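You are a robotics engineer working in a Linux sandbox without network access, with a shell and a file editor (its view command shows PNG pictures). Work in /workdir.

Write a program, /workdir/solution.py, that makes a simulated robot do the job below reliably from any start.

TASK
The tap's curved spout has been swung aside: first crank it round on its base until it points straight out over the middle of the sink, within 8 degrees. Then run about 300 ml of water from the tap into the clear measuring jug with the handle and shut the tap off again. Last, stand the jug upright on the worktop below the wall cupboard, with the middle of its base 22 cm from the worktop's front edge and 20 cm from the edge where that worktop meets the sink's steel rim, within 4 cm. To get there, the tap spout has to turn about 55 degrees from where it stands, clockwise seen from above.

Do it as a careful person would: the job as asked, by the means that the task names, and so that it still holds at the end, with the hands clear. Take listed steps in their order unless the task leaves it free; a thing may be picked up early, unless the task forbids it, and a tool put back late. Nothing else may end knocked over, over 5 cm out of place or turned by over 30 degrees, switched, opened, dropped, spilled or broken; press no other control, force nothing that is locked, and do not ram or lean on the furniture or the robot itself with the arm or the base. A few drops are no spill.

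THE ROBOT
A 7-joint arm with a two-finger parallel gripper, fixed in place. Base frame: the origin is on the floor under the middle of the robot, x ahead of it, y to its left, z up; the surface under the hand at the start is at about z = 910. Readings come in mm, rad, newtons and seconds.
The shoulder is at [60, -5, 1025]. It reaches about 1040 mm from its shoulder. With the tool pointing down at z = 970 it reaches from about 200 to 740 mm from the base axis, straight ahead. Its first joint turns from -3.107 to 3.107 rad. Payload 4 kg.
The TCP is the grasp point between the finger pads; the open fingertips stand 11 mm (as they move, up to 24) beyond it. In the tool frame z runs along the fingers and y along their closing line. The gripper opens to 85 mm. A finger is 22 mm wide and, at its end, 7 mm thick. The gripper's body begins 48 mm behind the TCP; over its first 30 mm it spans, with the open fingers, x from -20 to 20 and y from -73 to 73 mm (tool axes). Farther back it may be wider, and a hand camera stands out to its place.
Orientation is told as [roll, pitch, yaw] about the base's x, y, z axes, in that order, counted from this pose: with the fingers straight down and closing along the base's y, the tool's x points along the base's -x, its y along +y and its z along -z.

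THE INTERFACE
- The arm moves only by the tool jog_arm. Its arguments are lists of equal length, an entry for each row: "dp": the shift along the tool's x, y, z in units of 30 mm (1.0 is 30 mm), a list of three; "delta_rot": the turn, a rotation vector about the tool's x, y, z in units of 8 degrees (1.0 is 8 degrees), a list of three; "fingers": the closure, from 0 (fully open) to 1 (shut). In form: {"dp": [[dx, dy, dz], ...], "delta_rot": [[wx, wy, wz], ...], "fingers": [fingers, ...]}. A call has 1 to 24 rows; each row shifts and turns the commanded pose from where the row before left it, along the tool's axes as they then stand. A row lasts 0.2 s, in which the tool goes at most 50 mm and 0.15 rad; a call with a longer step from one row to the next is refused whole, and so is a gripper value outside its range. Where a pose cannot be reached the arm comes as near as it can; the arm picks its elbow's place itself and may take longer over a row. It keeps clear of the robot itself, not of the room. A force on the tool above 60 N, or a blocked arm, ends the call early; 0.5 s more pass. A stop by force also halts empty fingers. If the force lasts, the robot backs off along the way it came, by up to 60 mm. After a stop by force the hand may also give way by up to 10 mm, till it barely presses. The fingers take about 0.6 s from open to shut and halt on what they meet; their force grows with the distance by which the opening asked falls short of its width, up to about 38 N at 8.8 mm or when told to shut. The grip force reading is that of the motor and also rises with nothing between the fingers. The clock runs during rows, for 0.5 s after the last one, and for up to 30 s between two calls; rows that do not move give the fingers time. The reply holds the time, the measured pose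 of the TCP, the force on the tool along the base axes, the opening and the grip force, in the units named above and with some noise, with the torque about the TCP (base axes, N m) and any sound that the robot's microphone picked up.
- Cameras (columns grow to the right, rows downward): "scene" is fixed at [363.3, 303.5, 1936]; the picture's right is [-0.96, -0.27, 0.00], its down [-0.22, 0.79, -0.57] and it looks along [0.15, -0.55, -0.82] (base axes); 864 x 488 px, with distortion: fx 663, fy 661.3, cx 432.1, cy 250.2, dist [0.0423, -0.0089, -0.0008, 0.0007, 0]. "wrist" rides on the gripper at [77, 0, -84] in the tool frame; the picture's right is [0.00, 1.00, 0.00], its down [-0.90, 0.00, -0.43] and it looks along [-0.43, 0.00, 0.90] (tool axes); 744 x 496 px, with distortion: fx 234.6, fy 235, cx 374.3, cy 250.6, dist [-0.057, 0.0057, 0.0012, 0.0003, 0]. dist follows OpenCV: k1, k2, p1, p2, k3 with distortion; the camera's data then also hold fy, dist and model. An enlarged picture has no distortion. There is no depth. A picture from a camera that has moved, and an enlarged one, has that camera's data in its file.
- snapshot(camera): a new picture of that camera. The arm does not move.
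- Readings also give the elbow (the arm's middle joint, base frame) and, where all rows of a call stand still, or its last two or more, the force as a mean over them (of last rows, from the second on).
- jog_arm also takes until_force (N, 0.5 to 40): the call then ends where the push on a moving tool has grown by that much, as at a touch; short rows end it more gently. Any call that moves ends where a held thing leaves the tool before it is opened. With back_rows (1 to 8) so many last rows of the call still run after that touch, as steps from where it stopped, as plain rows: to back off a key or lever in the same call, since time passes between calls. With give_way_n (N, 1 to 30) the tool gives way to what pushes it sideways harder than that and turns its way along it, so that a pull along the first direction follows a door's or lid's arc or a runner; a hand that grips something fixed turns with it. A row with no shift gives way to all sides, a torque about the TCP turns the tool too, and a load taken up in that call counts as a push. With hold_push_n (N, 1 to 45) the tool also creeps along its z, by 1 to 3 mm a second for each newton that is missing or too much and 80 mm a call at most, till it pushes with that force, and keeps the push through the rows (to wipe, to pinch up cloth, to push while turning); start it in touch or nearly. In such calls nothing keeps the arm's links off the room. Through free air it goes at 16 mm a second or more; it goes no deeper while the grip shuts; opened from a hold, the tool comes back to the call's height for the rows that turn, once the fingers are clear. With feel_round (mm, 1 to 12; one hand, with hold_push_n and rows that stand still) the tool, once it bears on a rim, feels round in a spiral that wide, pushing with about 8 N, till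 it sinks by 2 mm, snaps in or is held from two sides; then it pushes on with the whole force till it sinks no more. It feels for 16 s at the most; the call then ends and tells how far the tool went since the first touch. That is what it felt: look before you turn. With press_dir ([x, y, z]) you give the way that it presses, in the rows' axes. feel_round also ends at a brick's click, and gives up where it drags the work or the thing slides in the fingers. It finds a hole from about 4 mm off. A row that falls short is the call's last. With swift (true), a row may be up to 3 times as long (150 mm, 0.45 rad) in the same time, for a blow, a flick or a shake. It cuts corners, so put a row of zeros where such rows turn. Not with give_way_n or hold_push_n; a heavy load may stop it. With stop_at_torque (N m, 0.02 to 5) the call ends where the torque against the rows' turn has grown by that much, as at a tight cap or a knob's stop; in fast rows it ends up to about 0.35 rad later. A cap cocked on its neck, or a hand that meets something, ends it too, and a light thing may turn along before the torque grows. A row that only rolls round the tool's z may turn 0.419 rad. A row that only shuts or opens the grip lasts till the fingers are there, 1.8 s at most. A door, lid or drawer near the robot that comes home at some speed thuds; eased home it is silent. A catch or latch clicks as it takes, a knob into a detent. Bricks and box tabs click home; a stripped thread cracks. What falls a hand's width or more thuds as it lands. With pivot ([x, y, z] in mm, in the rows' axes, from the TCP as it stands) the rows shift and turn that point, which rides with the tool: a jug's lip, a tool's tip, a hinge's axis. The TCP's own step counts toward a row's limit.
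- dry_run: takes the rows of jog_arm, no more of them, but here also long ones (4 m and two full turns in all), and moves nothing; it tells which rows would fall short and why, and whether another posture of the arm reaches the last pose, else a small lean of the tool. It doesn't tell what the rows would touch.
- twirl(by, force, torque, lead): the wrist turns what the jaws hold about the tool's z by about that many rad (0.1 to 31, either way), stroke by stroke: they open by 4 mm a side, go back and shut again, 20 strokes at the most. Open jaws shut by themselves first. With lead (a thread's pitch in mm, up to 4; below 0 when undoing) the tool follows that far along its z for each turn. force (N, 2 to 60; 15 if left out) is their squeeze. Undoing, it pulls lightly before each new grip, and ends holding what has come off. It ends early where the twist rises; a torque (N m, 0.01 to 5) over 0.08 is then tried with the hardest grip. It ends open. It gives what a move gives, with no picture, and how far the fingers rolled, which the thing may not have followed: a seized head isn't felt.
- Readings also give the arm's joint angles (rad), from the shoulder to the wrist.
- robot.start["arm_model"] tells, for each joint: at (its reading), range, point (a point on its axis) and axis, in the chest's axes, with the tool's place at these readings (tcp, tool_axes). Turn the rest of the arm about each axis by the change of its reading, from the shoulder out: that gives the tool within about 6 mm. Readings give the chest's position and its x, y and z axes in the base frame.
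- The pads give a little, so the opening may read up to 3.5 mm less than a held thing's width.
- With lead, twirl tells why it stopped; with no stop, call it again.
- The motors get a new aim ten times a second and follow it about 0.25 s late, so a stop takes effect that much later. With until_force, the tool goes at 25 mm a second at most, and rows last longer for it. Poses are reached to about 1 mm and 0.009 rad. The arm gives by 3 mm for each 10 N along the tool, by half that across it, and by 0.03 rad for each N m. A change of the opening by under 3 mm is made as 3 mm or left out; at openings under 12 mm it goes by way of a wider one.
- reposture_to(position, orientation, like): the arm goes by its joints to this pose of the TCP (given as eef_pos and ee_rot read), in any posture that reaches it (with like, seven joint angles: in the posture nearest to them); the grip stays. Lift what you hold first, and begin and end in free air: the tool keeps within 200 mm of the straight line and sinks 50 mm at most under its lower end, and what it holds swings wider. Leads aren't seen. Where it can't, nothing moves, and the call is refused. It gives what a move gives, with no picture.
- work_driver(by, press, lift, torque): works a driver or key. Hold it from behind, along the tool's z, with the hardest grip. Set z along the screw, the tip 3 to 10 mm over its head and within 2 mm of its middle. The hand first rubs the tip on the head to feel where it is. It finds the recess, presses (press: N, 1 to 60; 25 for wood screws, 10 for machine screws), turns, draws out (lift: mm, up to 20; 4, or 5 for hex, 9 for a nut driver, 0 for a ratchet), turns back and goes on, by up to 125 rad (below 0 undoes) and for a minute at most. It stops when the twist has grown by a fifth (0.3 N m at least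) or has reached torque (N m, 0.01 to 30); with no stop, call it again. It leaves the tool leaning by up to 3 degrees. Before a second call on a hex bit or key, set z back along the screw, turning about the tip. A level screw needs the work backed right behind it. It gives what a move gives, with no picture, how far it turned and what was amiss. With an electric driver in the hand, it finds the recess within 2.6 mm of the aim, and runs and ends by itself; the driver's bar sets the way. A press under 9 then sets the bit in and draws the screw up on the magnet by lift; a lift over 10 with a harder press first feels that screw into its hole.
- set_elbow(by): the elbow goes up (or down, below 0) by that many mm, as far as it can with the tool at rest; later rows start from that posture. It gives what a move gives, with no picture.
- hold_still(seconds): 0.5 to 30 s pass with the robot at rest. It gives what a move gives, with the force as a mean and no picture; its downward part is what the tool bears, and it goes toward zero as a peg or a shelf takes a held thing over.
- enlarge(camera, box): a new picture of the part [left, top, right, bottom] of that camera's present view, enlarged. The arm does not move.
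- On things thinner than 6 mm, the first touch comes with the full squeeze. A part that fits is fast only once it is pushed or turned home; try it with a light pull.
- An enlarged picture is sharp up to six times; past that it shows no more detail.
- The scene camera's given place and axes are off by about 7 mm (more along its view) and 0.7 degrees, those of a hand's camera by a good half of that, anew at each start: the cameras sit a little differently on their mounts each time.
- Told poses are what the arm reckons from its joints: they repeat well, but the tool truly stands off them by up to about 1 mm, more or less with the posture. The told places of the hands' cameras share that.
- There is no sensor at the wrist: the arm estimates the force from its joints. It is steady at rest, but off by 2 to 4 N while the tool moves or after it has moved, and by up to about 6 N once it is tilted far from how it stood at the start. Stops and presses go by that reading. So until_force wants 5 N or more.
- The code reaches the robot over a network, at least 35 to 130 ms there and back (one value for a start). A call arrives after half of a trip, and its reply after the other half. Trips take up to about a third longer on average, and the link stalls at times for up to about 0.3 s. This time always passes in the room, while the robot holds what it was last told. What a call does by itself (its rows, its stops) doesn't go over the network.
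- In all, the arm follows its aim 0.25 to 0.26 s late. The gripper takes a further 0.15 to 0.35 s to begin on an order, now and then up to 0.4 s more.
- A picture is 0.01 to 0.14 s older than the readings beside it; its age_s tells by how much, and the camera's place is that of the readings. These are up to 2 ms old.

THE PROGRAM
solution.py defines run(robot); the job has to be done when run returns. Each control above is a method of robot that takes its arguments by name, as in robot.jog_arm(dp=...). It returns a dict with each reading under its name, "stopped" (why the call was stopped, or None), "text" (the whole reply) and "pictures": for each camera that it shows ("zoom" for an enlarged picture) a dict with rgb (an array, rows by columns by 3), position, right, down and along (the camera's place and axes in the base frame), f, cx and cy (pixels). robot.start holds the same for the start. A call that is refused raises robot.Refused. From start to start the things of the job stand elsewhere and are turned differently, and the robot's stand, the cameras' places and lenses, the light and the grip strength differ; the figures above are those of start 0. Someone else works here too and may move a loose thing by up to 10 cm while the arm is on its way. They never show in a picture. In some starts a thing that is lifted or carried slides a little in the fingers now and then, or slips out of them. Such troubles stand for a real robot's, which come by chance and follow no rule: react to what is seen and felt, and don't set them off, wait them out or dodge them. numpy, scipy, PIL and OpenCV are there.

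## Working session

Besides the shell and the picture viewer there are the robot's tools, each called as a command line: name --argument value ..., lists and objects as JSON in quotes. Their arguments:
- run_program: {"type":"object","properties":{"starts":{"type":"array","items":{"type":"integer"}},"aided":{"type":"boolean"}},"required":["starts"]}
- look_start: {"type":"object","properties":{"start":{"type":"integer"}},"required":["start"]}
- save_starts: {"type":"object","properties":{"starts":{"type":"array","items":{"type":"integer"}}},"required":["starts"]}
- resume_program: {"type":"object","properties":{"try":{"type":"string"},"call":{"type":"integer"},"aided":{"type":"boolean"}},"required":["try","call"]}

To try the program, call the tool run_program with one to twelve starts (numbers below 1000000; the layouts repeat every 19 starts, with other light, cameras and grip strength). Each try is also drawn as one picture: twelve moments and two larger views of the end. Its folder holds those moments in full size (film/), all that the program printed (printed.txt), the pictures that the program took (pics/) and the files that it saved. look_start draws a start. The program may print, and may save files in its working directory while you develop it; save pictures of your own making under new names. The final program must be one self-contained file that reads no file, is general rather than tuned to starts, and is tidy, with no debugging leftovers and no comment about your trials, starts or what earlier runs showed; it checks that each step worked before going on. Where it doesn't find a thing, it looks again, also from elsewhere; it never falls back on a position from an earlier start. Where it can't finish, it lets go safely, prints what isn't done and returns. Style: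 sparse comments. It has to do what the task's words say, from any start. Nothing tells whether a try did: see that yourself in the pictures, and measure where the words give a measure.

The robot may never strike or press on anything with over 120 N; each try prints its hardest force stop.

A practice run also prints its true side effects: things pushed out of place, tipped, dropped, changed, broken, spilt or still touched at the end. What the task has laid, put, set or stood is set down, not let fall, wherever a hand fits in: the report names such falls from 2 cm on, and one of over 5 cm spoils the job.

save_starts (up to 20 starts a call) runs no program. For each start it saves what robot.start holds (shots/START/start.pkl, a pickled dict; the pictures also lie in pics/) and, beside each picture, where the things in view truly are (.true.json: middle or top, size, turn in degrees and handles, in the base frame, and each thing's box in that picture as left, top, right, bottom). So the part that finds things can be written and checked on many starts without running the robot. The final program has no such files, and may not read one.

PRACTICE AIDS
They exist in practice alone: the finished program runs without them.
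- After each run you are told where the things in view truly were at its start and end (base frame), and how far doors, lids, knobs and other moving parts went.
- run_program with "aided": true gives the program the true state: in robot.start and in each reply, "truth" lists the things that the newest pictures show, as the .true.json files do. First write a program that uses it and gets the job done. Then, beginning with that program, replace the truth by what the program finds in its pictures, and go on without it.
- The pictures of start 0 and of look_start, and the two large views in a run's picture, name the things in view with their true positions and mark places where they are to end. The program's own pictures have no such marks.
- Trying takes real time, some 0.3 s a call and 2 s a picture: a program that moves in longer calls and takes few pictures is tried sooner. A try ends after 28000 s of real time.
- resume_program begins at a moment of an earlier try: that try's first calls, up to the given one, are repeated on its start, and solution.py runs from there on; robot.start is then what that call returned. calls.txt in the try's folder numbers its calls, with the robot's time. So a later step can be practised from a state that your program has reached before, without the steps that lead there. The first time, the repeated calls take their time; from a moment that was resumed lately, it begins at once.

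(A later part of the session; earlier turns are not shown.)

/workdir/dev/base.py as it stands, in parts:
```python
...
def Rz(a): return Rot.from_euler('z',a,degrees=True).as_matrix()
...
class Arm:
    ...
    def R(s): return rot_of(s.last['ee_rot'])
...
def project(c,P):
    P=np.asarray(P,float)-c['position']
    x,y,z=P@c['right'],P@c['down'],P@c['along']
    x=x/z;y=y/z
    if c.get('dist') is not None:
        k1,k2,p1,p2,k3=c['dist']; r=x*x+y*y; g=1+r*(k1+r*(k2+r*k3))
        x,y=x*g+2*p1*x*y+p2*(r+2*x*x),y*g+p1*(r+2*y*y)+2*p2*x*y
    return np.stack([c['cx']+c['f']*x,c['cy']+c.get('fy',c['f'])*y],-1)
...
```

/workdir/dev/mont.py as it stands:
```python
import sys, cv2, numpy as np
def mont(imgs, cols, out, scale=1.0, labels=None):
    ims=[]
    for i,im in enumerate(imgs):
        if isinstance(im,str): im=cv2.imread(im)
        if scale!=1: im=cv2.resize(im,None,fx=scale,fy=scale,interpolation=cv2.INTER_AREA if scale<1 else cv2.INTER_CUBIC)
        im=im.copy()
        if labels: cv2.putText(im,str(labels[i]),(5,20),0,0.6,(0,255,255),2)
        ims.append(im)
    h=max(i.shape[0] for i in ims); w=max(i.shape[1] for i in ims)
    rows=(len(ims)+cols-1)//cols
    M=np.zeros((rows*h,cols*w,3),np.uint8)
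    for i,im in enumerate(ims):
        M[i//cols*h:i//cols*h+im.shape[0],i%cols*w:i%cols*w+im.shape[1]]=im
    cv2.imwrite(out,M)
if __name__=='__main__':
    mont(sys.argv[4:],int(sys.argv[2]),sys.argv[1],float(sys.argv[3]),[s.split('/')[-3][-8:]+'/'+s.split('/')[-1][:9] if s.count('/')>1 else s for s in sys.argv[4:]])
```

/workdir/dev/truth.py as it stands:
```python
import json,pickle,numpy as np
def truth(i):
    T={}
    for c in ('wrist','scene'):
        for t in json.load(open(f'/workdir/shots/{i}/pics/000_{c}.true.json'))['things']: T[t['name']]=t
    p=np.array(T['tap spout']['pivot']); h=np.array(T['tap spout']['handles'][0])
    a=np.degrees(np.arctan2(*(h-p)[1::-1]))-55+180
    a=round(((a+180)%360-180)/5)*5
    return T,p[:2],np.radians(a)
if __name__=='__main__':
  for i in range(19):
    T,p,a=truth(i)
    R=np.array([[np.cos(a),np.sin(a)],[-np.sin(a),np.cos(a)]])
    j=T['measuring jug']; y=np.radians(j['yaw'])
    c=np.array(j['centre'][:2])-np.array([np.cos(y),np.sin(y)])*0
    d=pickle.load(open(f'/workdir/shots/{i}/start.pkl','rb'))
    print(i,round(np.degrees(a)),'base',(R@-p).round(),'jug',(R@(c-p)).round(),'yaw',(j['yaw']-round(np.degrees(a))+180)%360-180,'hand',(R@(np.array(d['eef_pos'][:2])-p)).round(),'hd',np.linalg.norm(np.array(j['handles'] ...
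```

View /workdir/view/a.png

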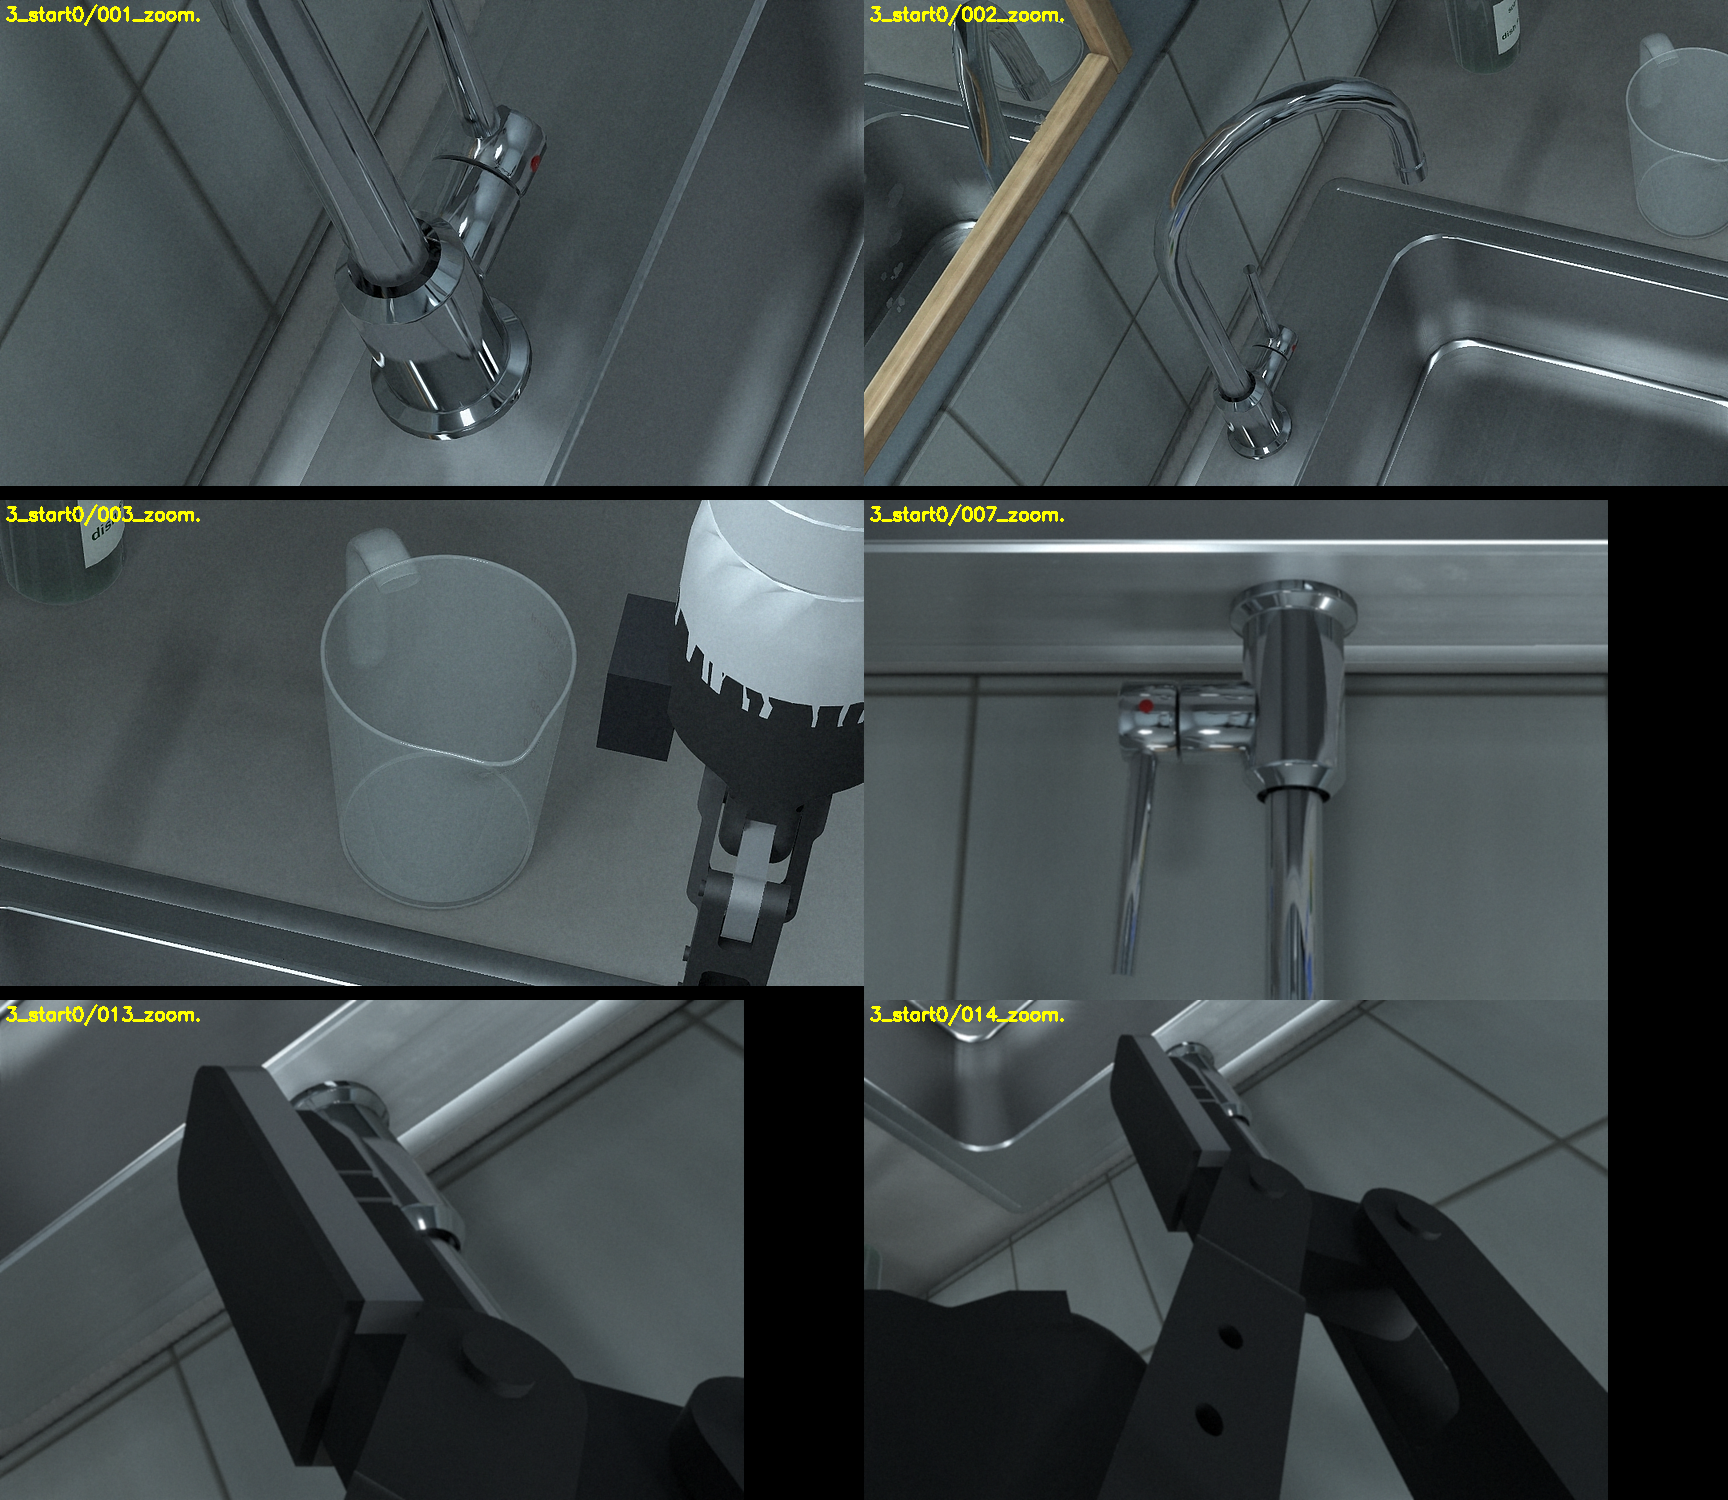

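View /workdir/view/b.png

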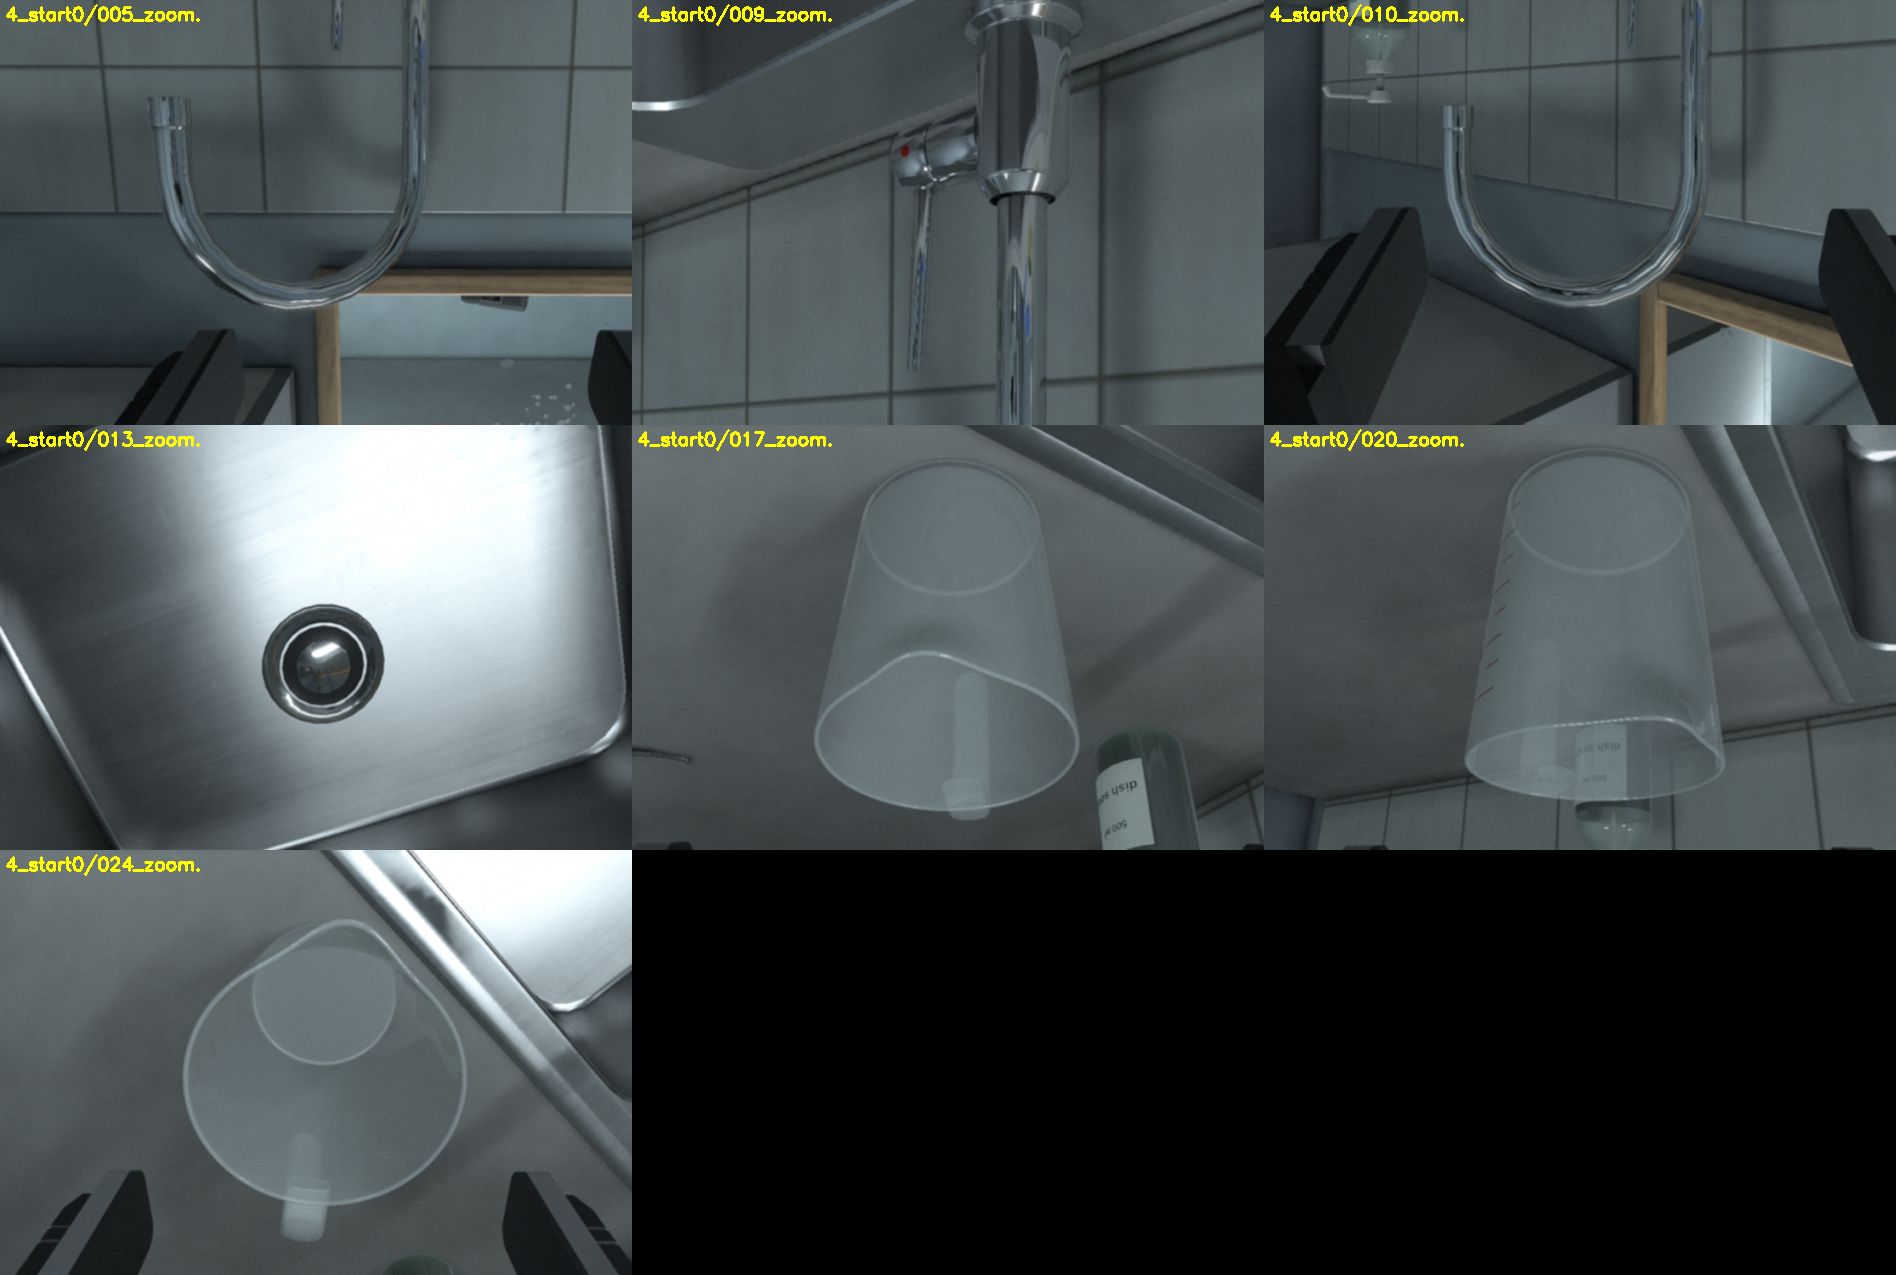

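```bash
cd /workdir; python3 dev/mont.py view/a.png 3 0.85 $(ls runs/004_start0/pics/*_wrist.png | tail -n +2); ls runs/004_start0 runs/004_start0/pics | tr '\n' ' '
```

```text
runs/004_start0: calls.txt film film.png pics printed.txt shots.pkl solution.py  runs/004_start0/pics: 000_scene.json 000_scene.png 000_wrist.json 000_wrist.png 002_wrist.json 002_wrist.png 004_wrist.json 004_wrist.png 005_zoom.json 005_zoom.png 008_wrist.json 008_wrist.png 009_zoom.json 009_zoom.png 010_zoom.json 010_zoom.png 012_wrist.json 012_wrist.png 013_zoom.json 013_zoom.png 016_wrist.json 016_wrist.png 017_zoom.json 017_zoom.png 019_wrist.json 019_wrist.png 020_zoom.json 020_zoom.png 023_wrist.json 023_wrist.png 024_zoom.json 024_zoom.png 026_wrist.json 026_wrist.png 029_wrist.json 029_wrist.png 
```

View /workdir/view/a.png

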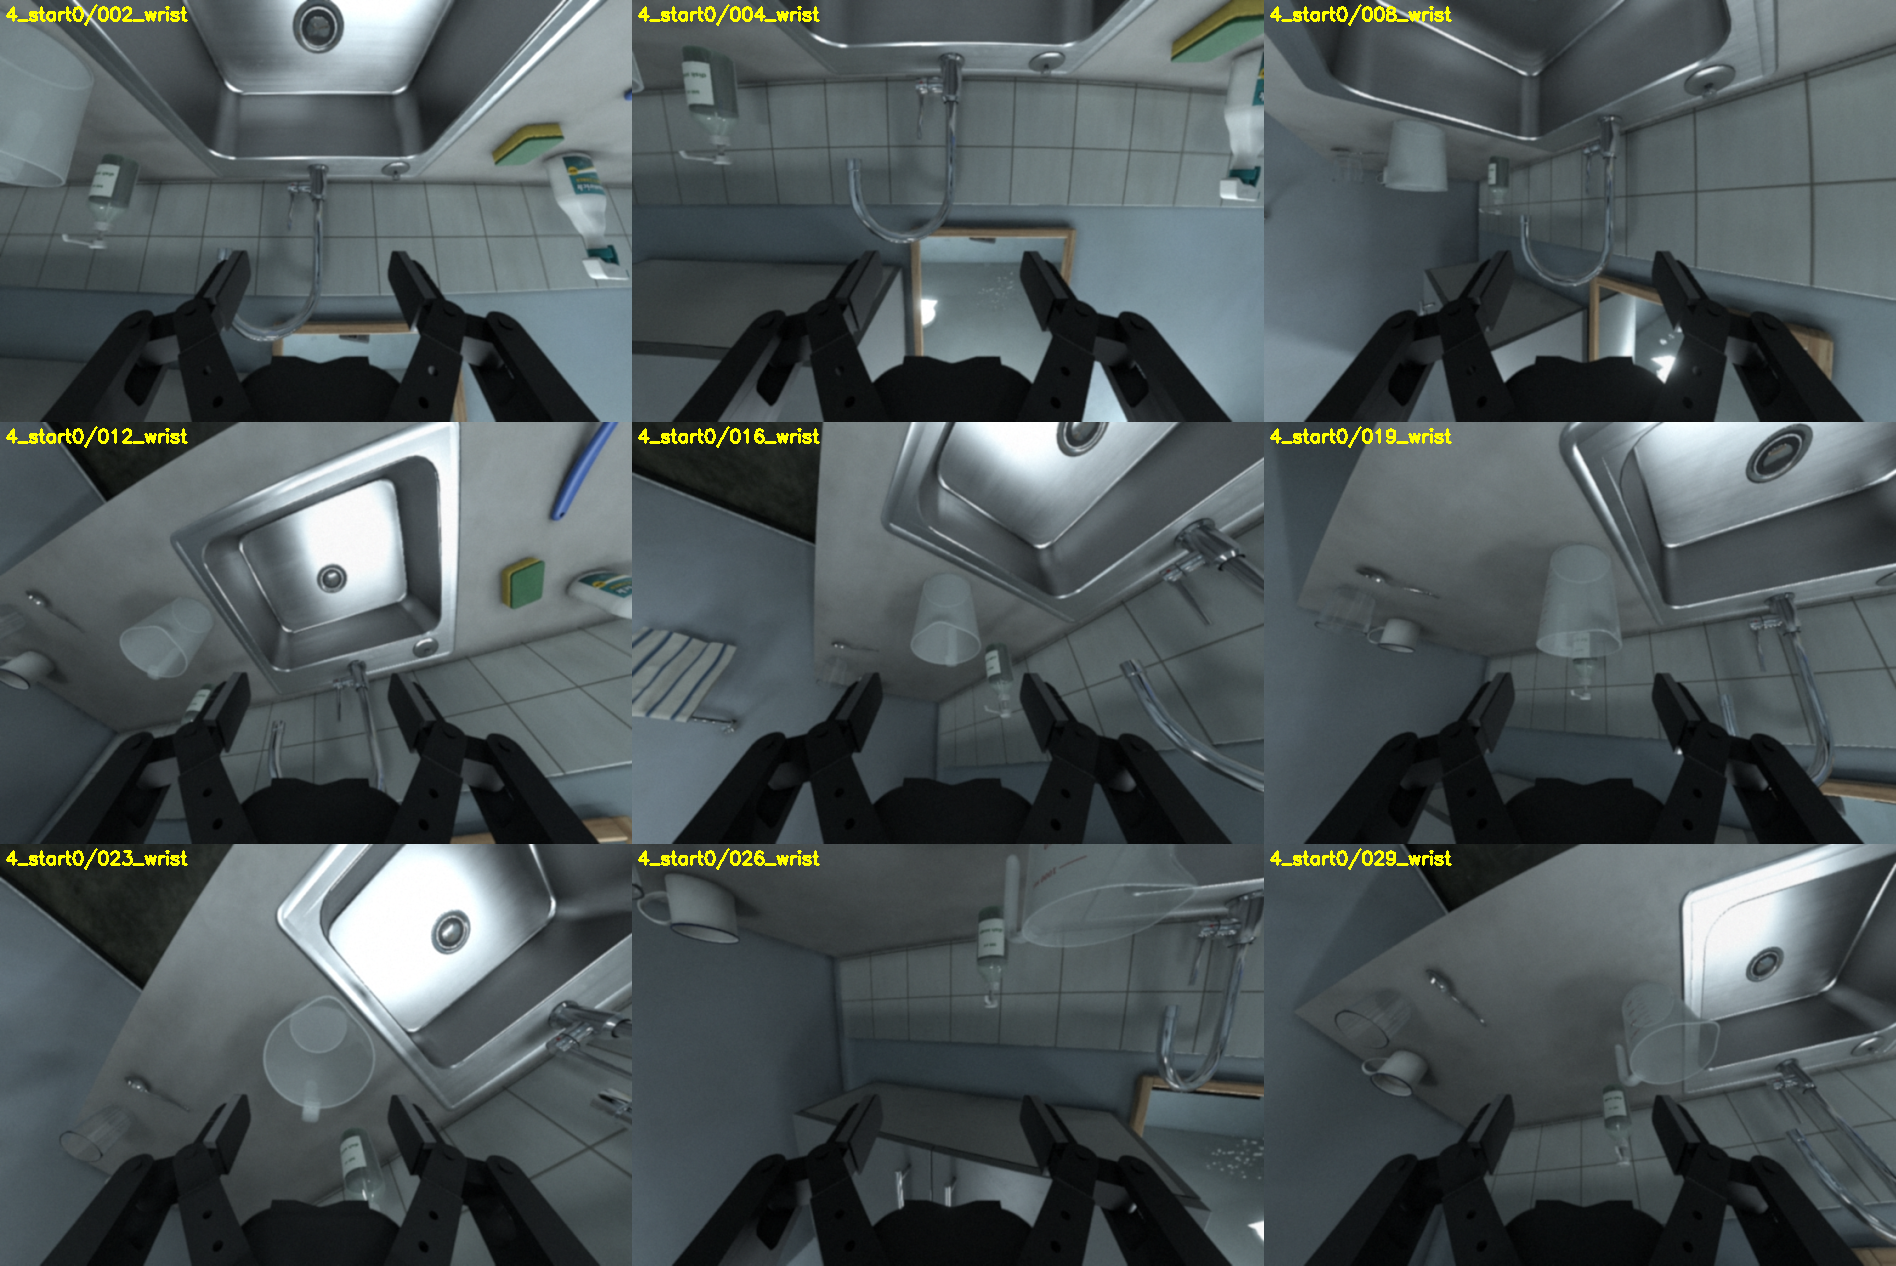

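```bash
cd /workdir; cat > dev/geo.py <<'E'
import sys; sys.path.insert(0,'/workdir/dev')
from base import *
import json,glob
def load(path):
    c=json.load(open(path.replace('.png','.json')))
    for k in ('position','right','down','along','dist'):
        if k in c: c[k]=np.array(c[k],float)
    c['rgb']=cv2.imread(path)[...,::-1].copy(); return c
def ray(c,uv):
    K=np.array([[c['f'],0,c['cx']],[0,c.get('fy',c['f']),c['cy']],[0,0,1]])
    x=cv2.undistortPointsIter(np.array(uv,float).reshape(-1,1,2),K,c.get('dist',np.zeros(5)),None,None,(3,50,1e-9)).reshape(2)
    d=x[0]*c['right']+x[1]*c['down']+c['along']; return d/np.linalg.norm(d)
def tri(obs):
    A=np.zeros((3,3));b=np.zeros(3)
    for c,uv in obs:
        d=ray(c,uv);M=np.eye(3)-np.outer(d,d);A+=M;b+=M@c['position']
    P=np.linalg.solve(A,b); return P,[np.round(project(c,P)-uv,1).tolist() for c,uv in obs]
def rect(c,O,U,V,ur,vr,s=1.0,grid=50,gain=1.0):
    u=np.arange(ur[0],ur[1],1/s);v=np.arange(vr[0],vr[1],1/s)
    P=np.array(O,float)+u[None,:,None]*np.array(U,float)+v[:,None,None]*np.array(V,float)
    q=project(c,P).astype(np.float32)
    Q=P-c['position']; z=Q@c['along']; bad=(z<0.35*np.linalg.norm(Q,axis=-1))
    im=cv2.remap(c['rgb'][...,::-1],q[...,0],q[...,1],cv2.INTER_CUBIC); im[bad]=0
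    im=np.clip(im*gain,0,255).astype(np.uint8)
    if grid:
        o=im.copy()
        for g in np.arange(np.ceil(ur[0]/grid)*grid,ur[1],grid):
            x=int(round((g-ur[0])*s)); cv2.line(o,(x,0),(x,9999),(0,255,255),1); cv2.putText(im,'%d'%g,(x+1,im.shape[0]-4),0,0.35,(0,255,0))
        for g in np.arange(np.ceil(vr[0]/grid)*grid,vr[1],grid):
            y=int(round((g-vr[0])*s)); cv2.line(o,(0,y),(9999,y),(0,255,255),1); cv2.putText(im,'%d'%g,(1,y-2),0,0.35,(0,255,0))
        im=cv2.addWeighted(im,0.8,o,0.2,0)
    return im
E
cat > dev/m1.py <<'E'
from geo import *
from mont import mont
d='/workdir/runs/004_start0/pics/'
ims=[]
for n in ('000_wrist','012_wrist','029_wrist','023_wrist'):
    ims.append(rect(load(d+n+'.png'),[778,-80,910],[0,1,0],[1,0,0],(-800,400),(-620,120),0.8,gain=1.3))
mont(ims,2,'/workdir/view/a.png')
E
cd dev; python3 m1.py
```

```text
(no output)
```

View /workdir/view/a.png

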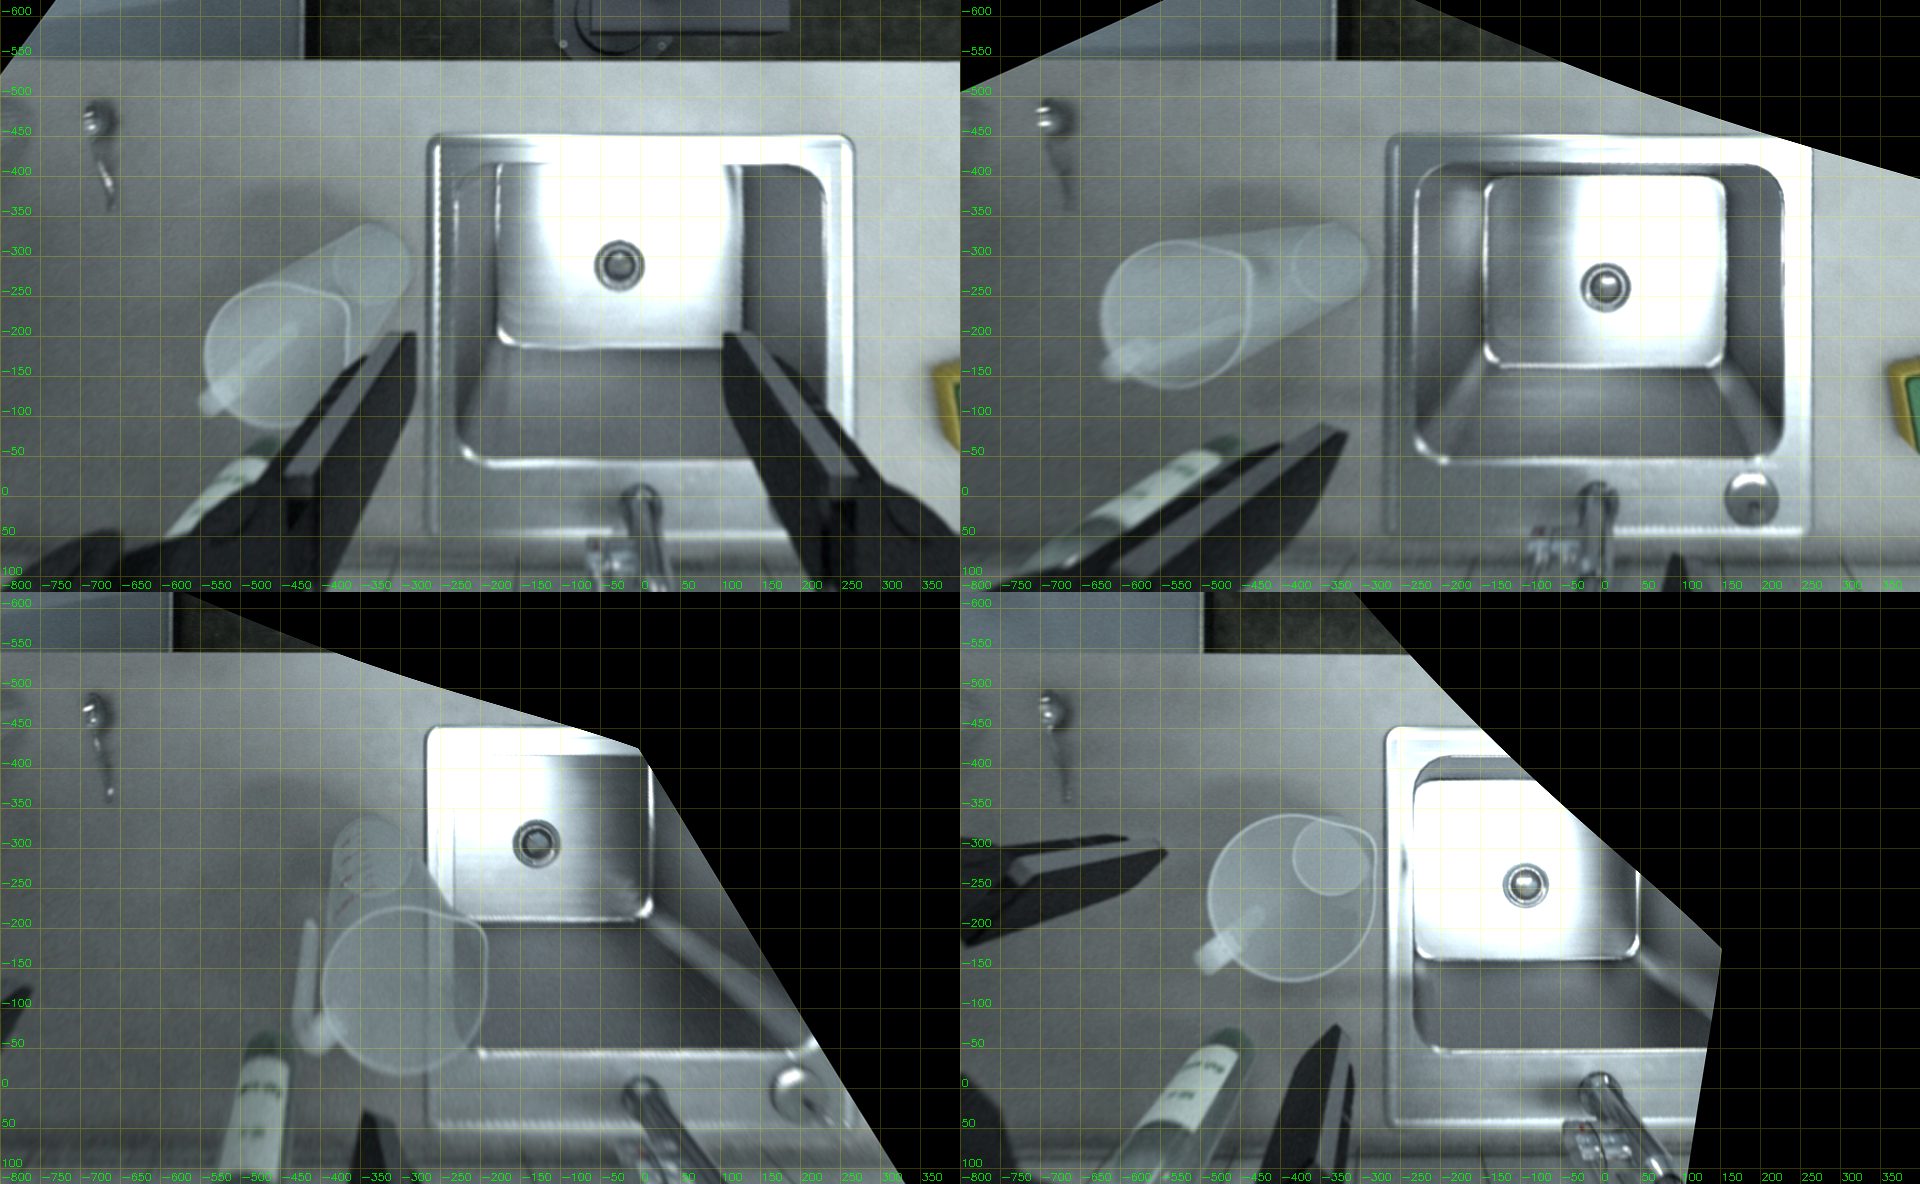

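```bash
cd /workdir/dev; cat > m2.py <<'E'
from geo import *
from mont import mont
d='/workdir/runs/004_start0/pics/'
L=lambda n: load(d+n+'.png')
O=np.array([778,-80,0])
def fr(n,y,x): return (L(n),project(L(n),[778+x,-80+y,910]))
P,e=tri([fr('000_wrist',-26,-288),fr('012_wrist',7,-261),fr('029_wrist',-129,-305),fr('023_wrist',-93,-254)]);print('drain',P-O,e)
s=1/0.85
P,e=tri([(L('005_zoom'),np.array([168,97])*s),(L('010_zoom'),np.array([1458-1264,106])*s)]);print('outlet',P-O,e)
P,e=tri([(L('005_zoom'),np.array([337,49])*s),(L('009_zoom'),np.array([915-632,371])*s),(load('/workdir/runs/003_start0/pics/007_zoom.png'),np.array([1123-864,974-500]))]);print('lever tip',P-O,e)
P,e=tri([(L('009_zoom'),np.array([905-632,151])*s),(load('/workdir/runs/003_start0/pics/007_zoom.png'),np.array([1146-864,706-500]))]);print('red',P-O,e)
a=np.radians(55); U=[-np.cos(a),-np.sin(a),0]
ims=[rect(L('005_zoom'),[778,-80,0],U,[0,0,-1],(-50,230),(-1330,-1030),2,grid=20,gain=1.4),
rect(L('010_zoom'),[778,-80,0],U,[0,0,-1],(-50,230),(-1330,-1030),2,grid=20,gain=1.4),
rect(load('/workdir/runs/003_start0/pics/007_zoom.png'),[778,-80,0],[0,-1,0],[0,0,-1],(-70,130),(-1100,-900),3,grid=10,gain=1.4),
rect(L('013_zoom'),[778,-80,715],[0,1,0],[1,0,0],(-140,140),(-360,-60),2,grid=20),
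rect(L('024_zoom'),[492,-425,1055],[np.cos(np.radians(-53)),np.sin(np.radians(-53)),0],[np.sin(np.radians(-53)),-np.cos(np.radians(-53)),0],(-90,110),(-100,100),3,grid=10,gain=1.5),
rect(L('029_wrist'),[492,-425,910],[np.cos(np.radians(-53)),np.sin(np.radians(-53)),0],[0,0,-1],(-90,110),(-170,30),3,grid=10,gain=1.5),
]
mont(ims,3,'/workdir/view/a.png')
E
python3 m2.py
```

```text
drain [-197.93873663   -2.17645096  739.96335   ] [[-0.6, -0.4], [0.2, 0.1], [-0.4, -0.2], [1.6, -0.5]]
outlet [-107.22228063 -152.38170993 1118.94269122] [[0.8, 3.3], [-0.4, -2.5]]
lever tip [-3.99284993e-01 -6.27952723e+01  1.07070272e+03] [[-1.8, 1.2], [-0.8, -4.2], [3.7, 2.6]]
red [-14.28900845 -56.69457924 966.88729868] [[-0.7, -2.7], [-0.1, 2.8]]
```

View /workdir/view/a.png

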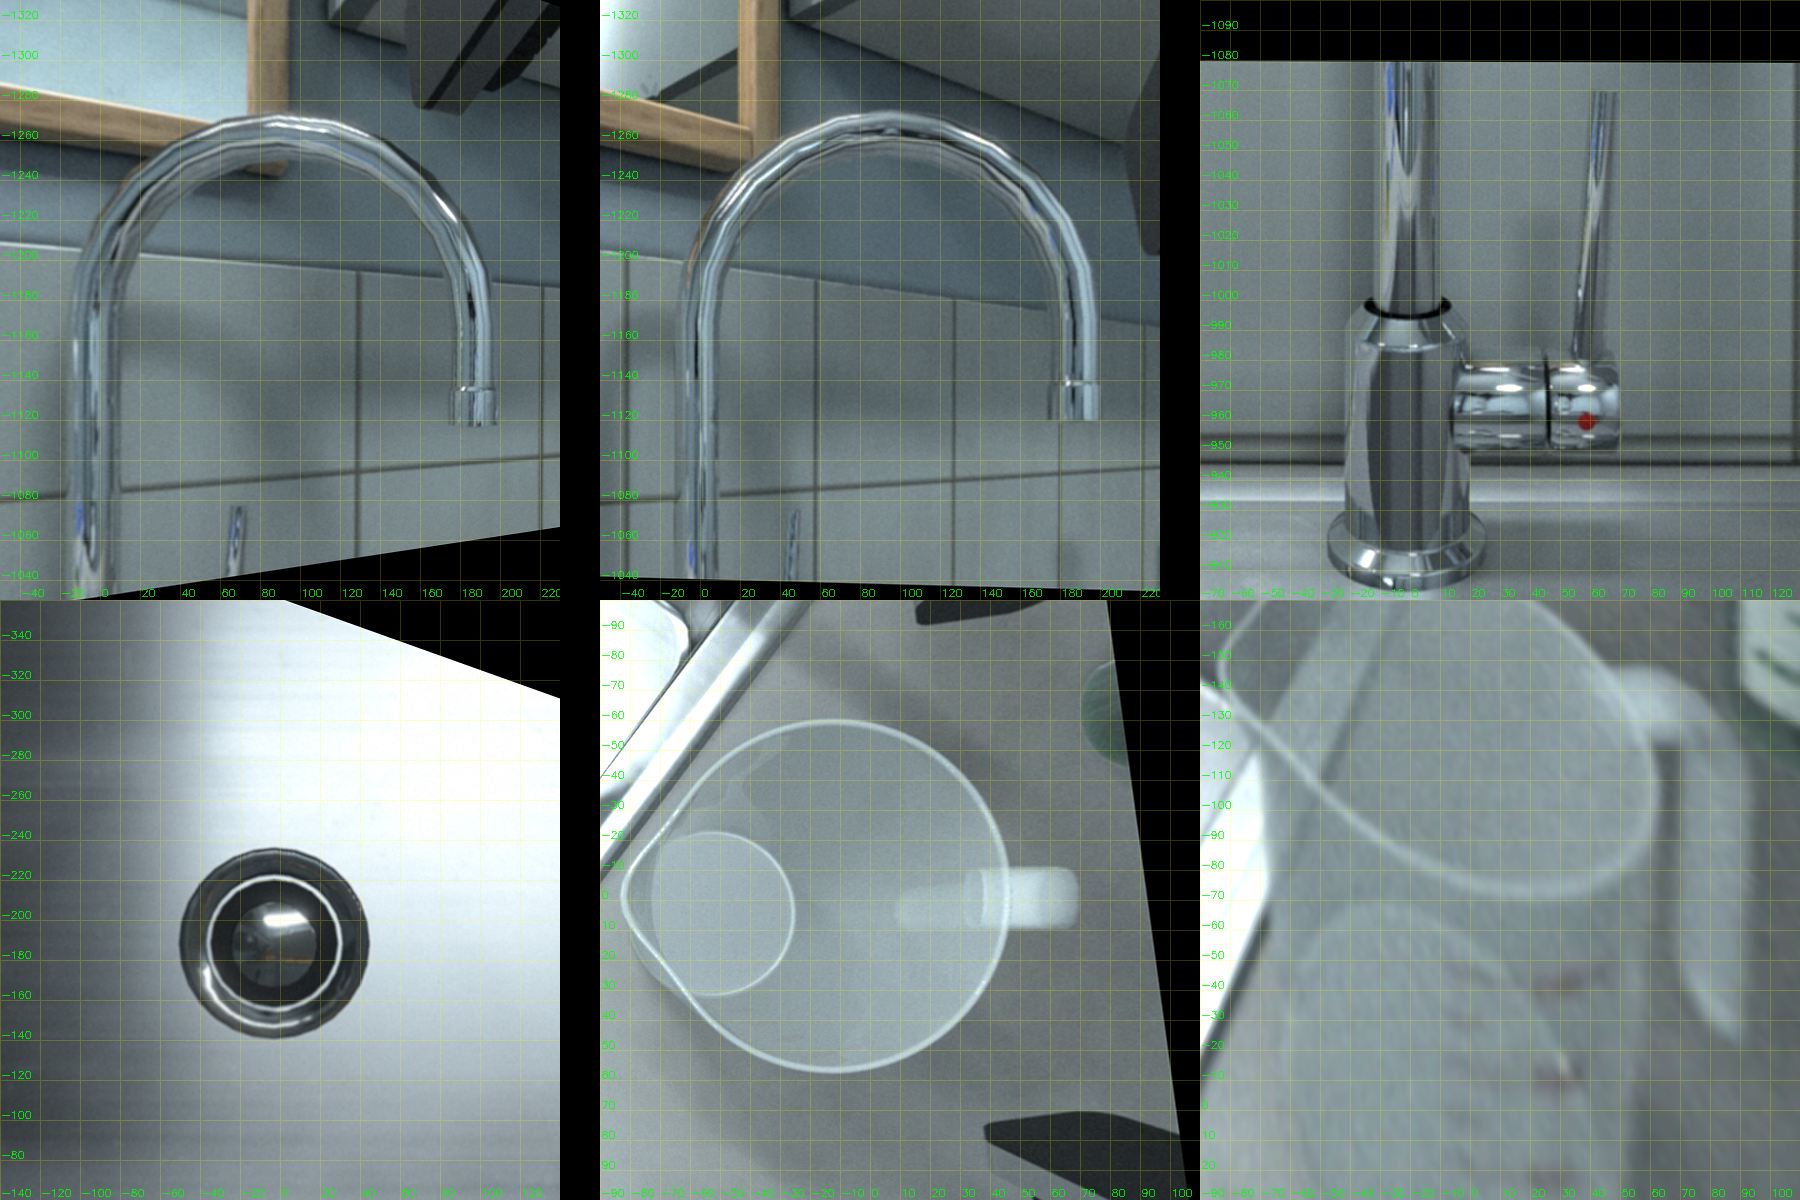

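```bash
cd /workdir/dev; cat > m3.py <<'E'
from geo import *
from mont import mont
from truth import truth
def LK(i,cam='scene'):
    c=load(f'/workdir/shots/{i}/pics/000_{cam}.png'); T,p,a=truth(i); R=Rz(-np.degrees(a))
    c['position']=R@(c['position']-np.r_[p,0])
    for k in('right','down','along'): c[k]=R@c[k]
    return c
if __name__=='__main__':
    s=1/0.75
    P,e=tri([(LK(0),np.array([389,125])),(LK(1),np.array([273,166])*s),(LK(2),np.array([931-648,126])*s),(LK(4),np.array([302,475-366])*s),(LK(6),np.array([1594-1296,527-366])*s),(LK(7),np.array([269,842-732])*s),(LK(5),np.array([891-648,446-366])*s),(LK(8),np.array([879-648,810-732])*s)]);print('corner',P,e)
    ims=[rect(LK(i),[P[0],0,0],[0,-1,0],[0,0,-1],(100,1200),(-1800,-1250),0.8,gain=1.8) for i in (5,8)]
    d='/workdir/runs/004_start0/pics/'
    ims+=[rect(load(d+n+'.png'),[778,-80,P[2]],[0,-1,0],[1,0,0],(50,1150),(-450,100),0.8,gain=1.8) for n in ('004_wrist','026_wrist')]
    mont(ims,2,'/workdir/view/a.png')
E
python3 m3.py
```

```text
corner [-229.70121142 -128.68059802 1391.29819207] [[5.9, 7.0], [-2.2, -5.5], [0.9, 0.3], [-4.7, 4.4], [1.5, 6.9], [-1.1, -7.4], [-5.9, -5.5], [8.5, 3.7]]
```

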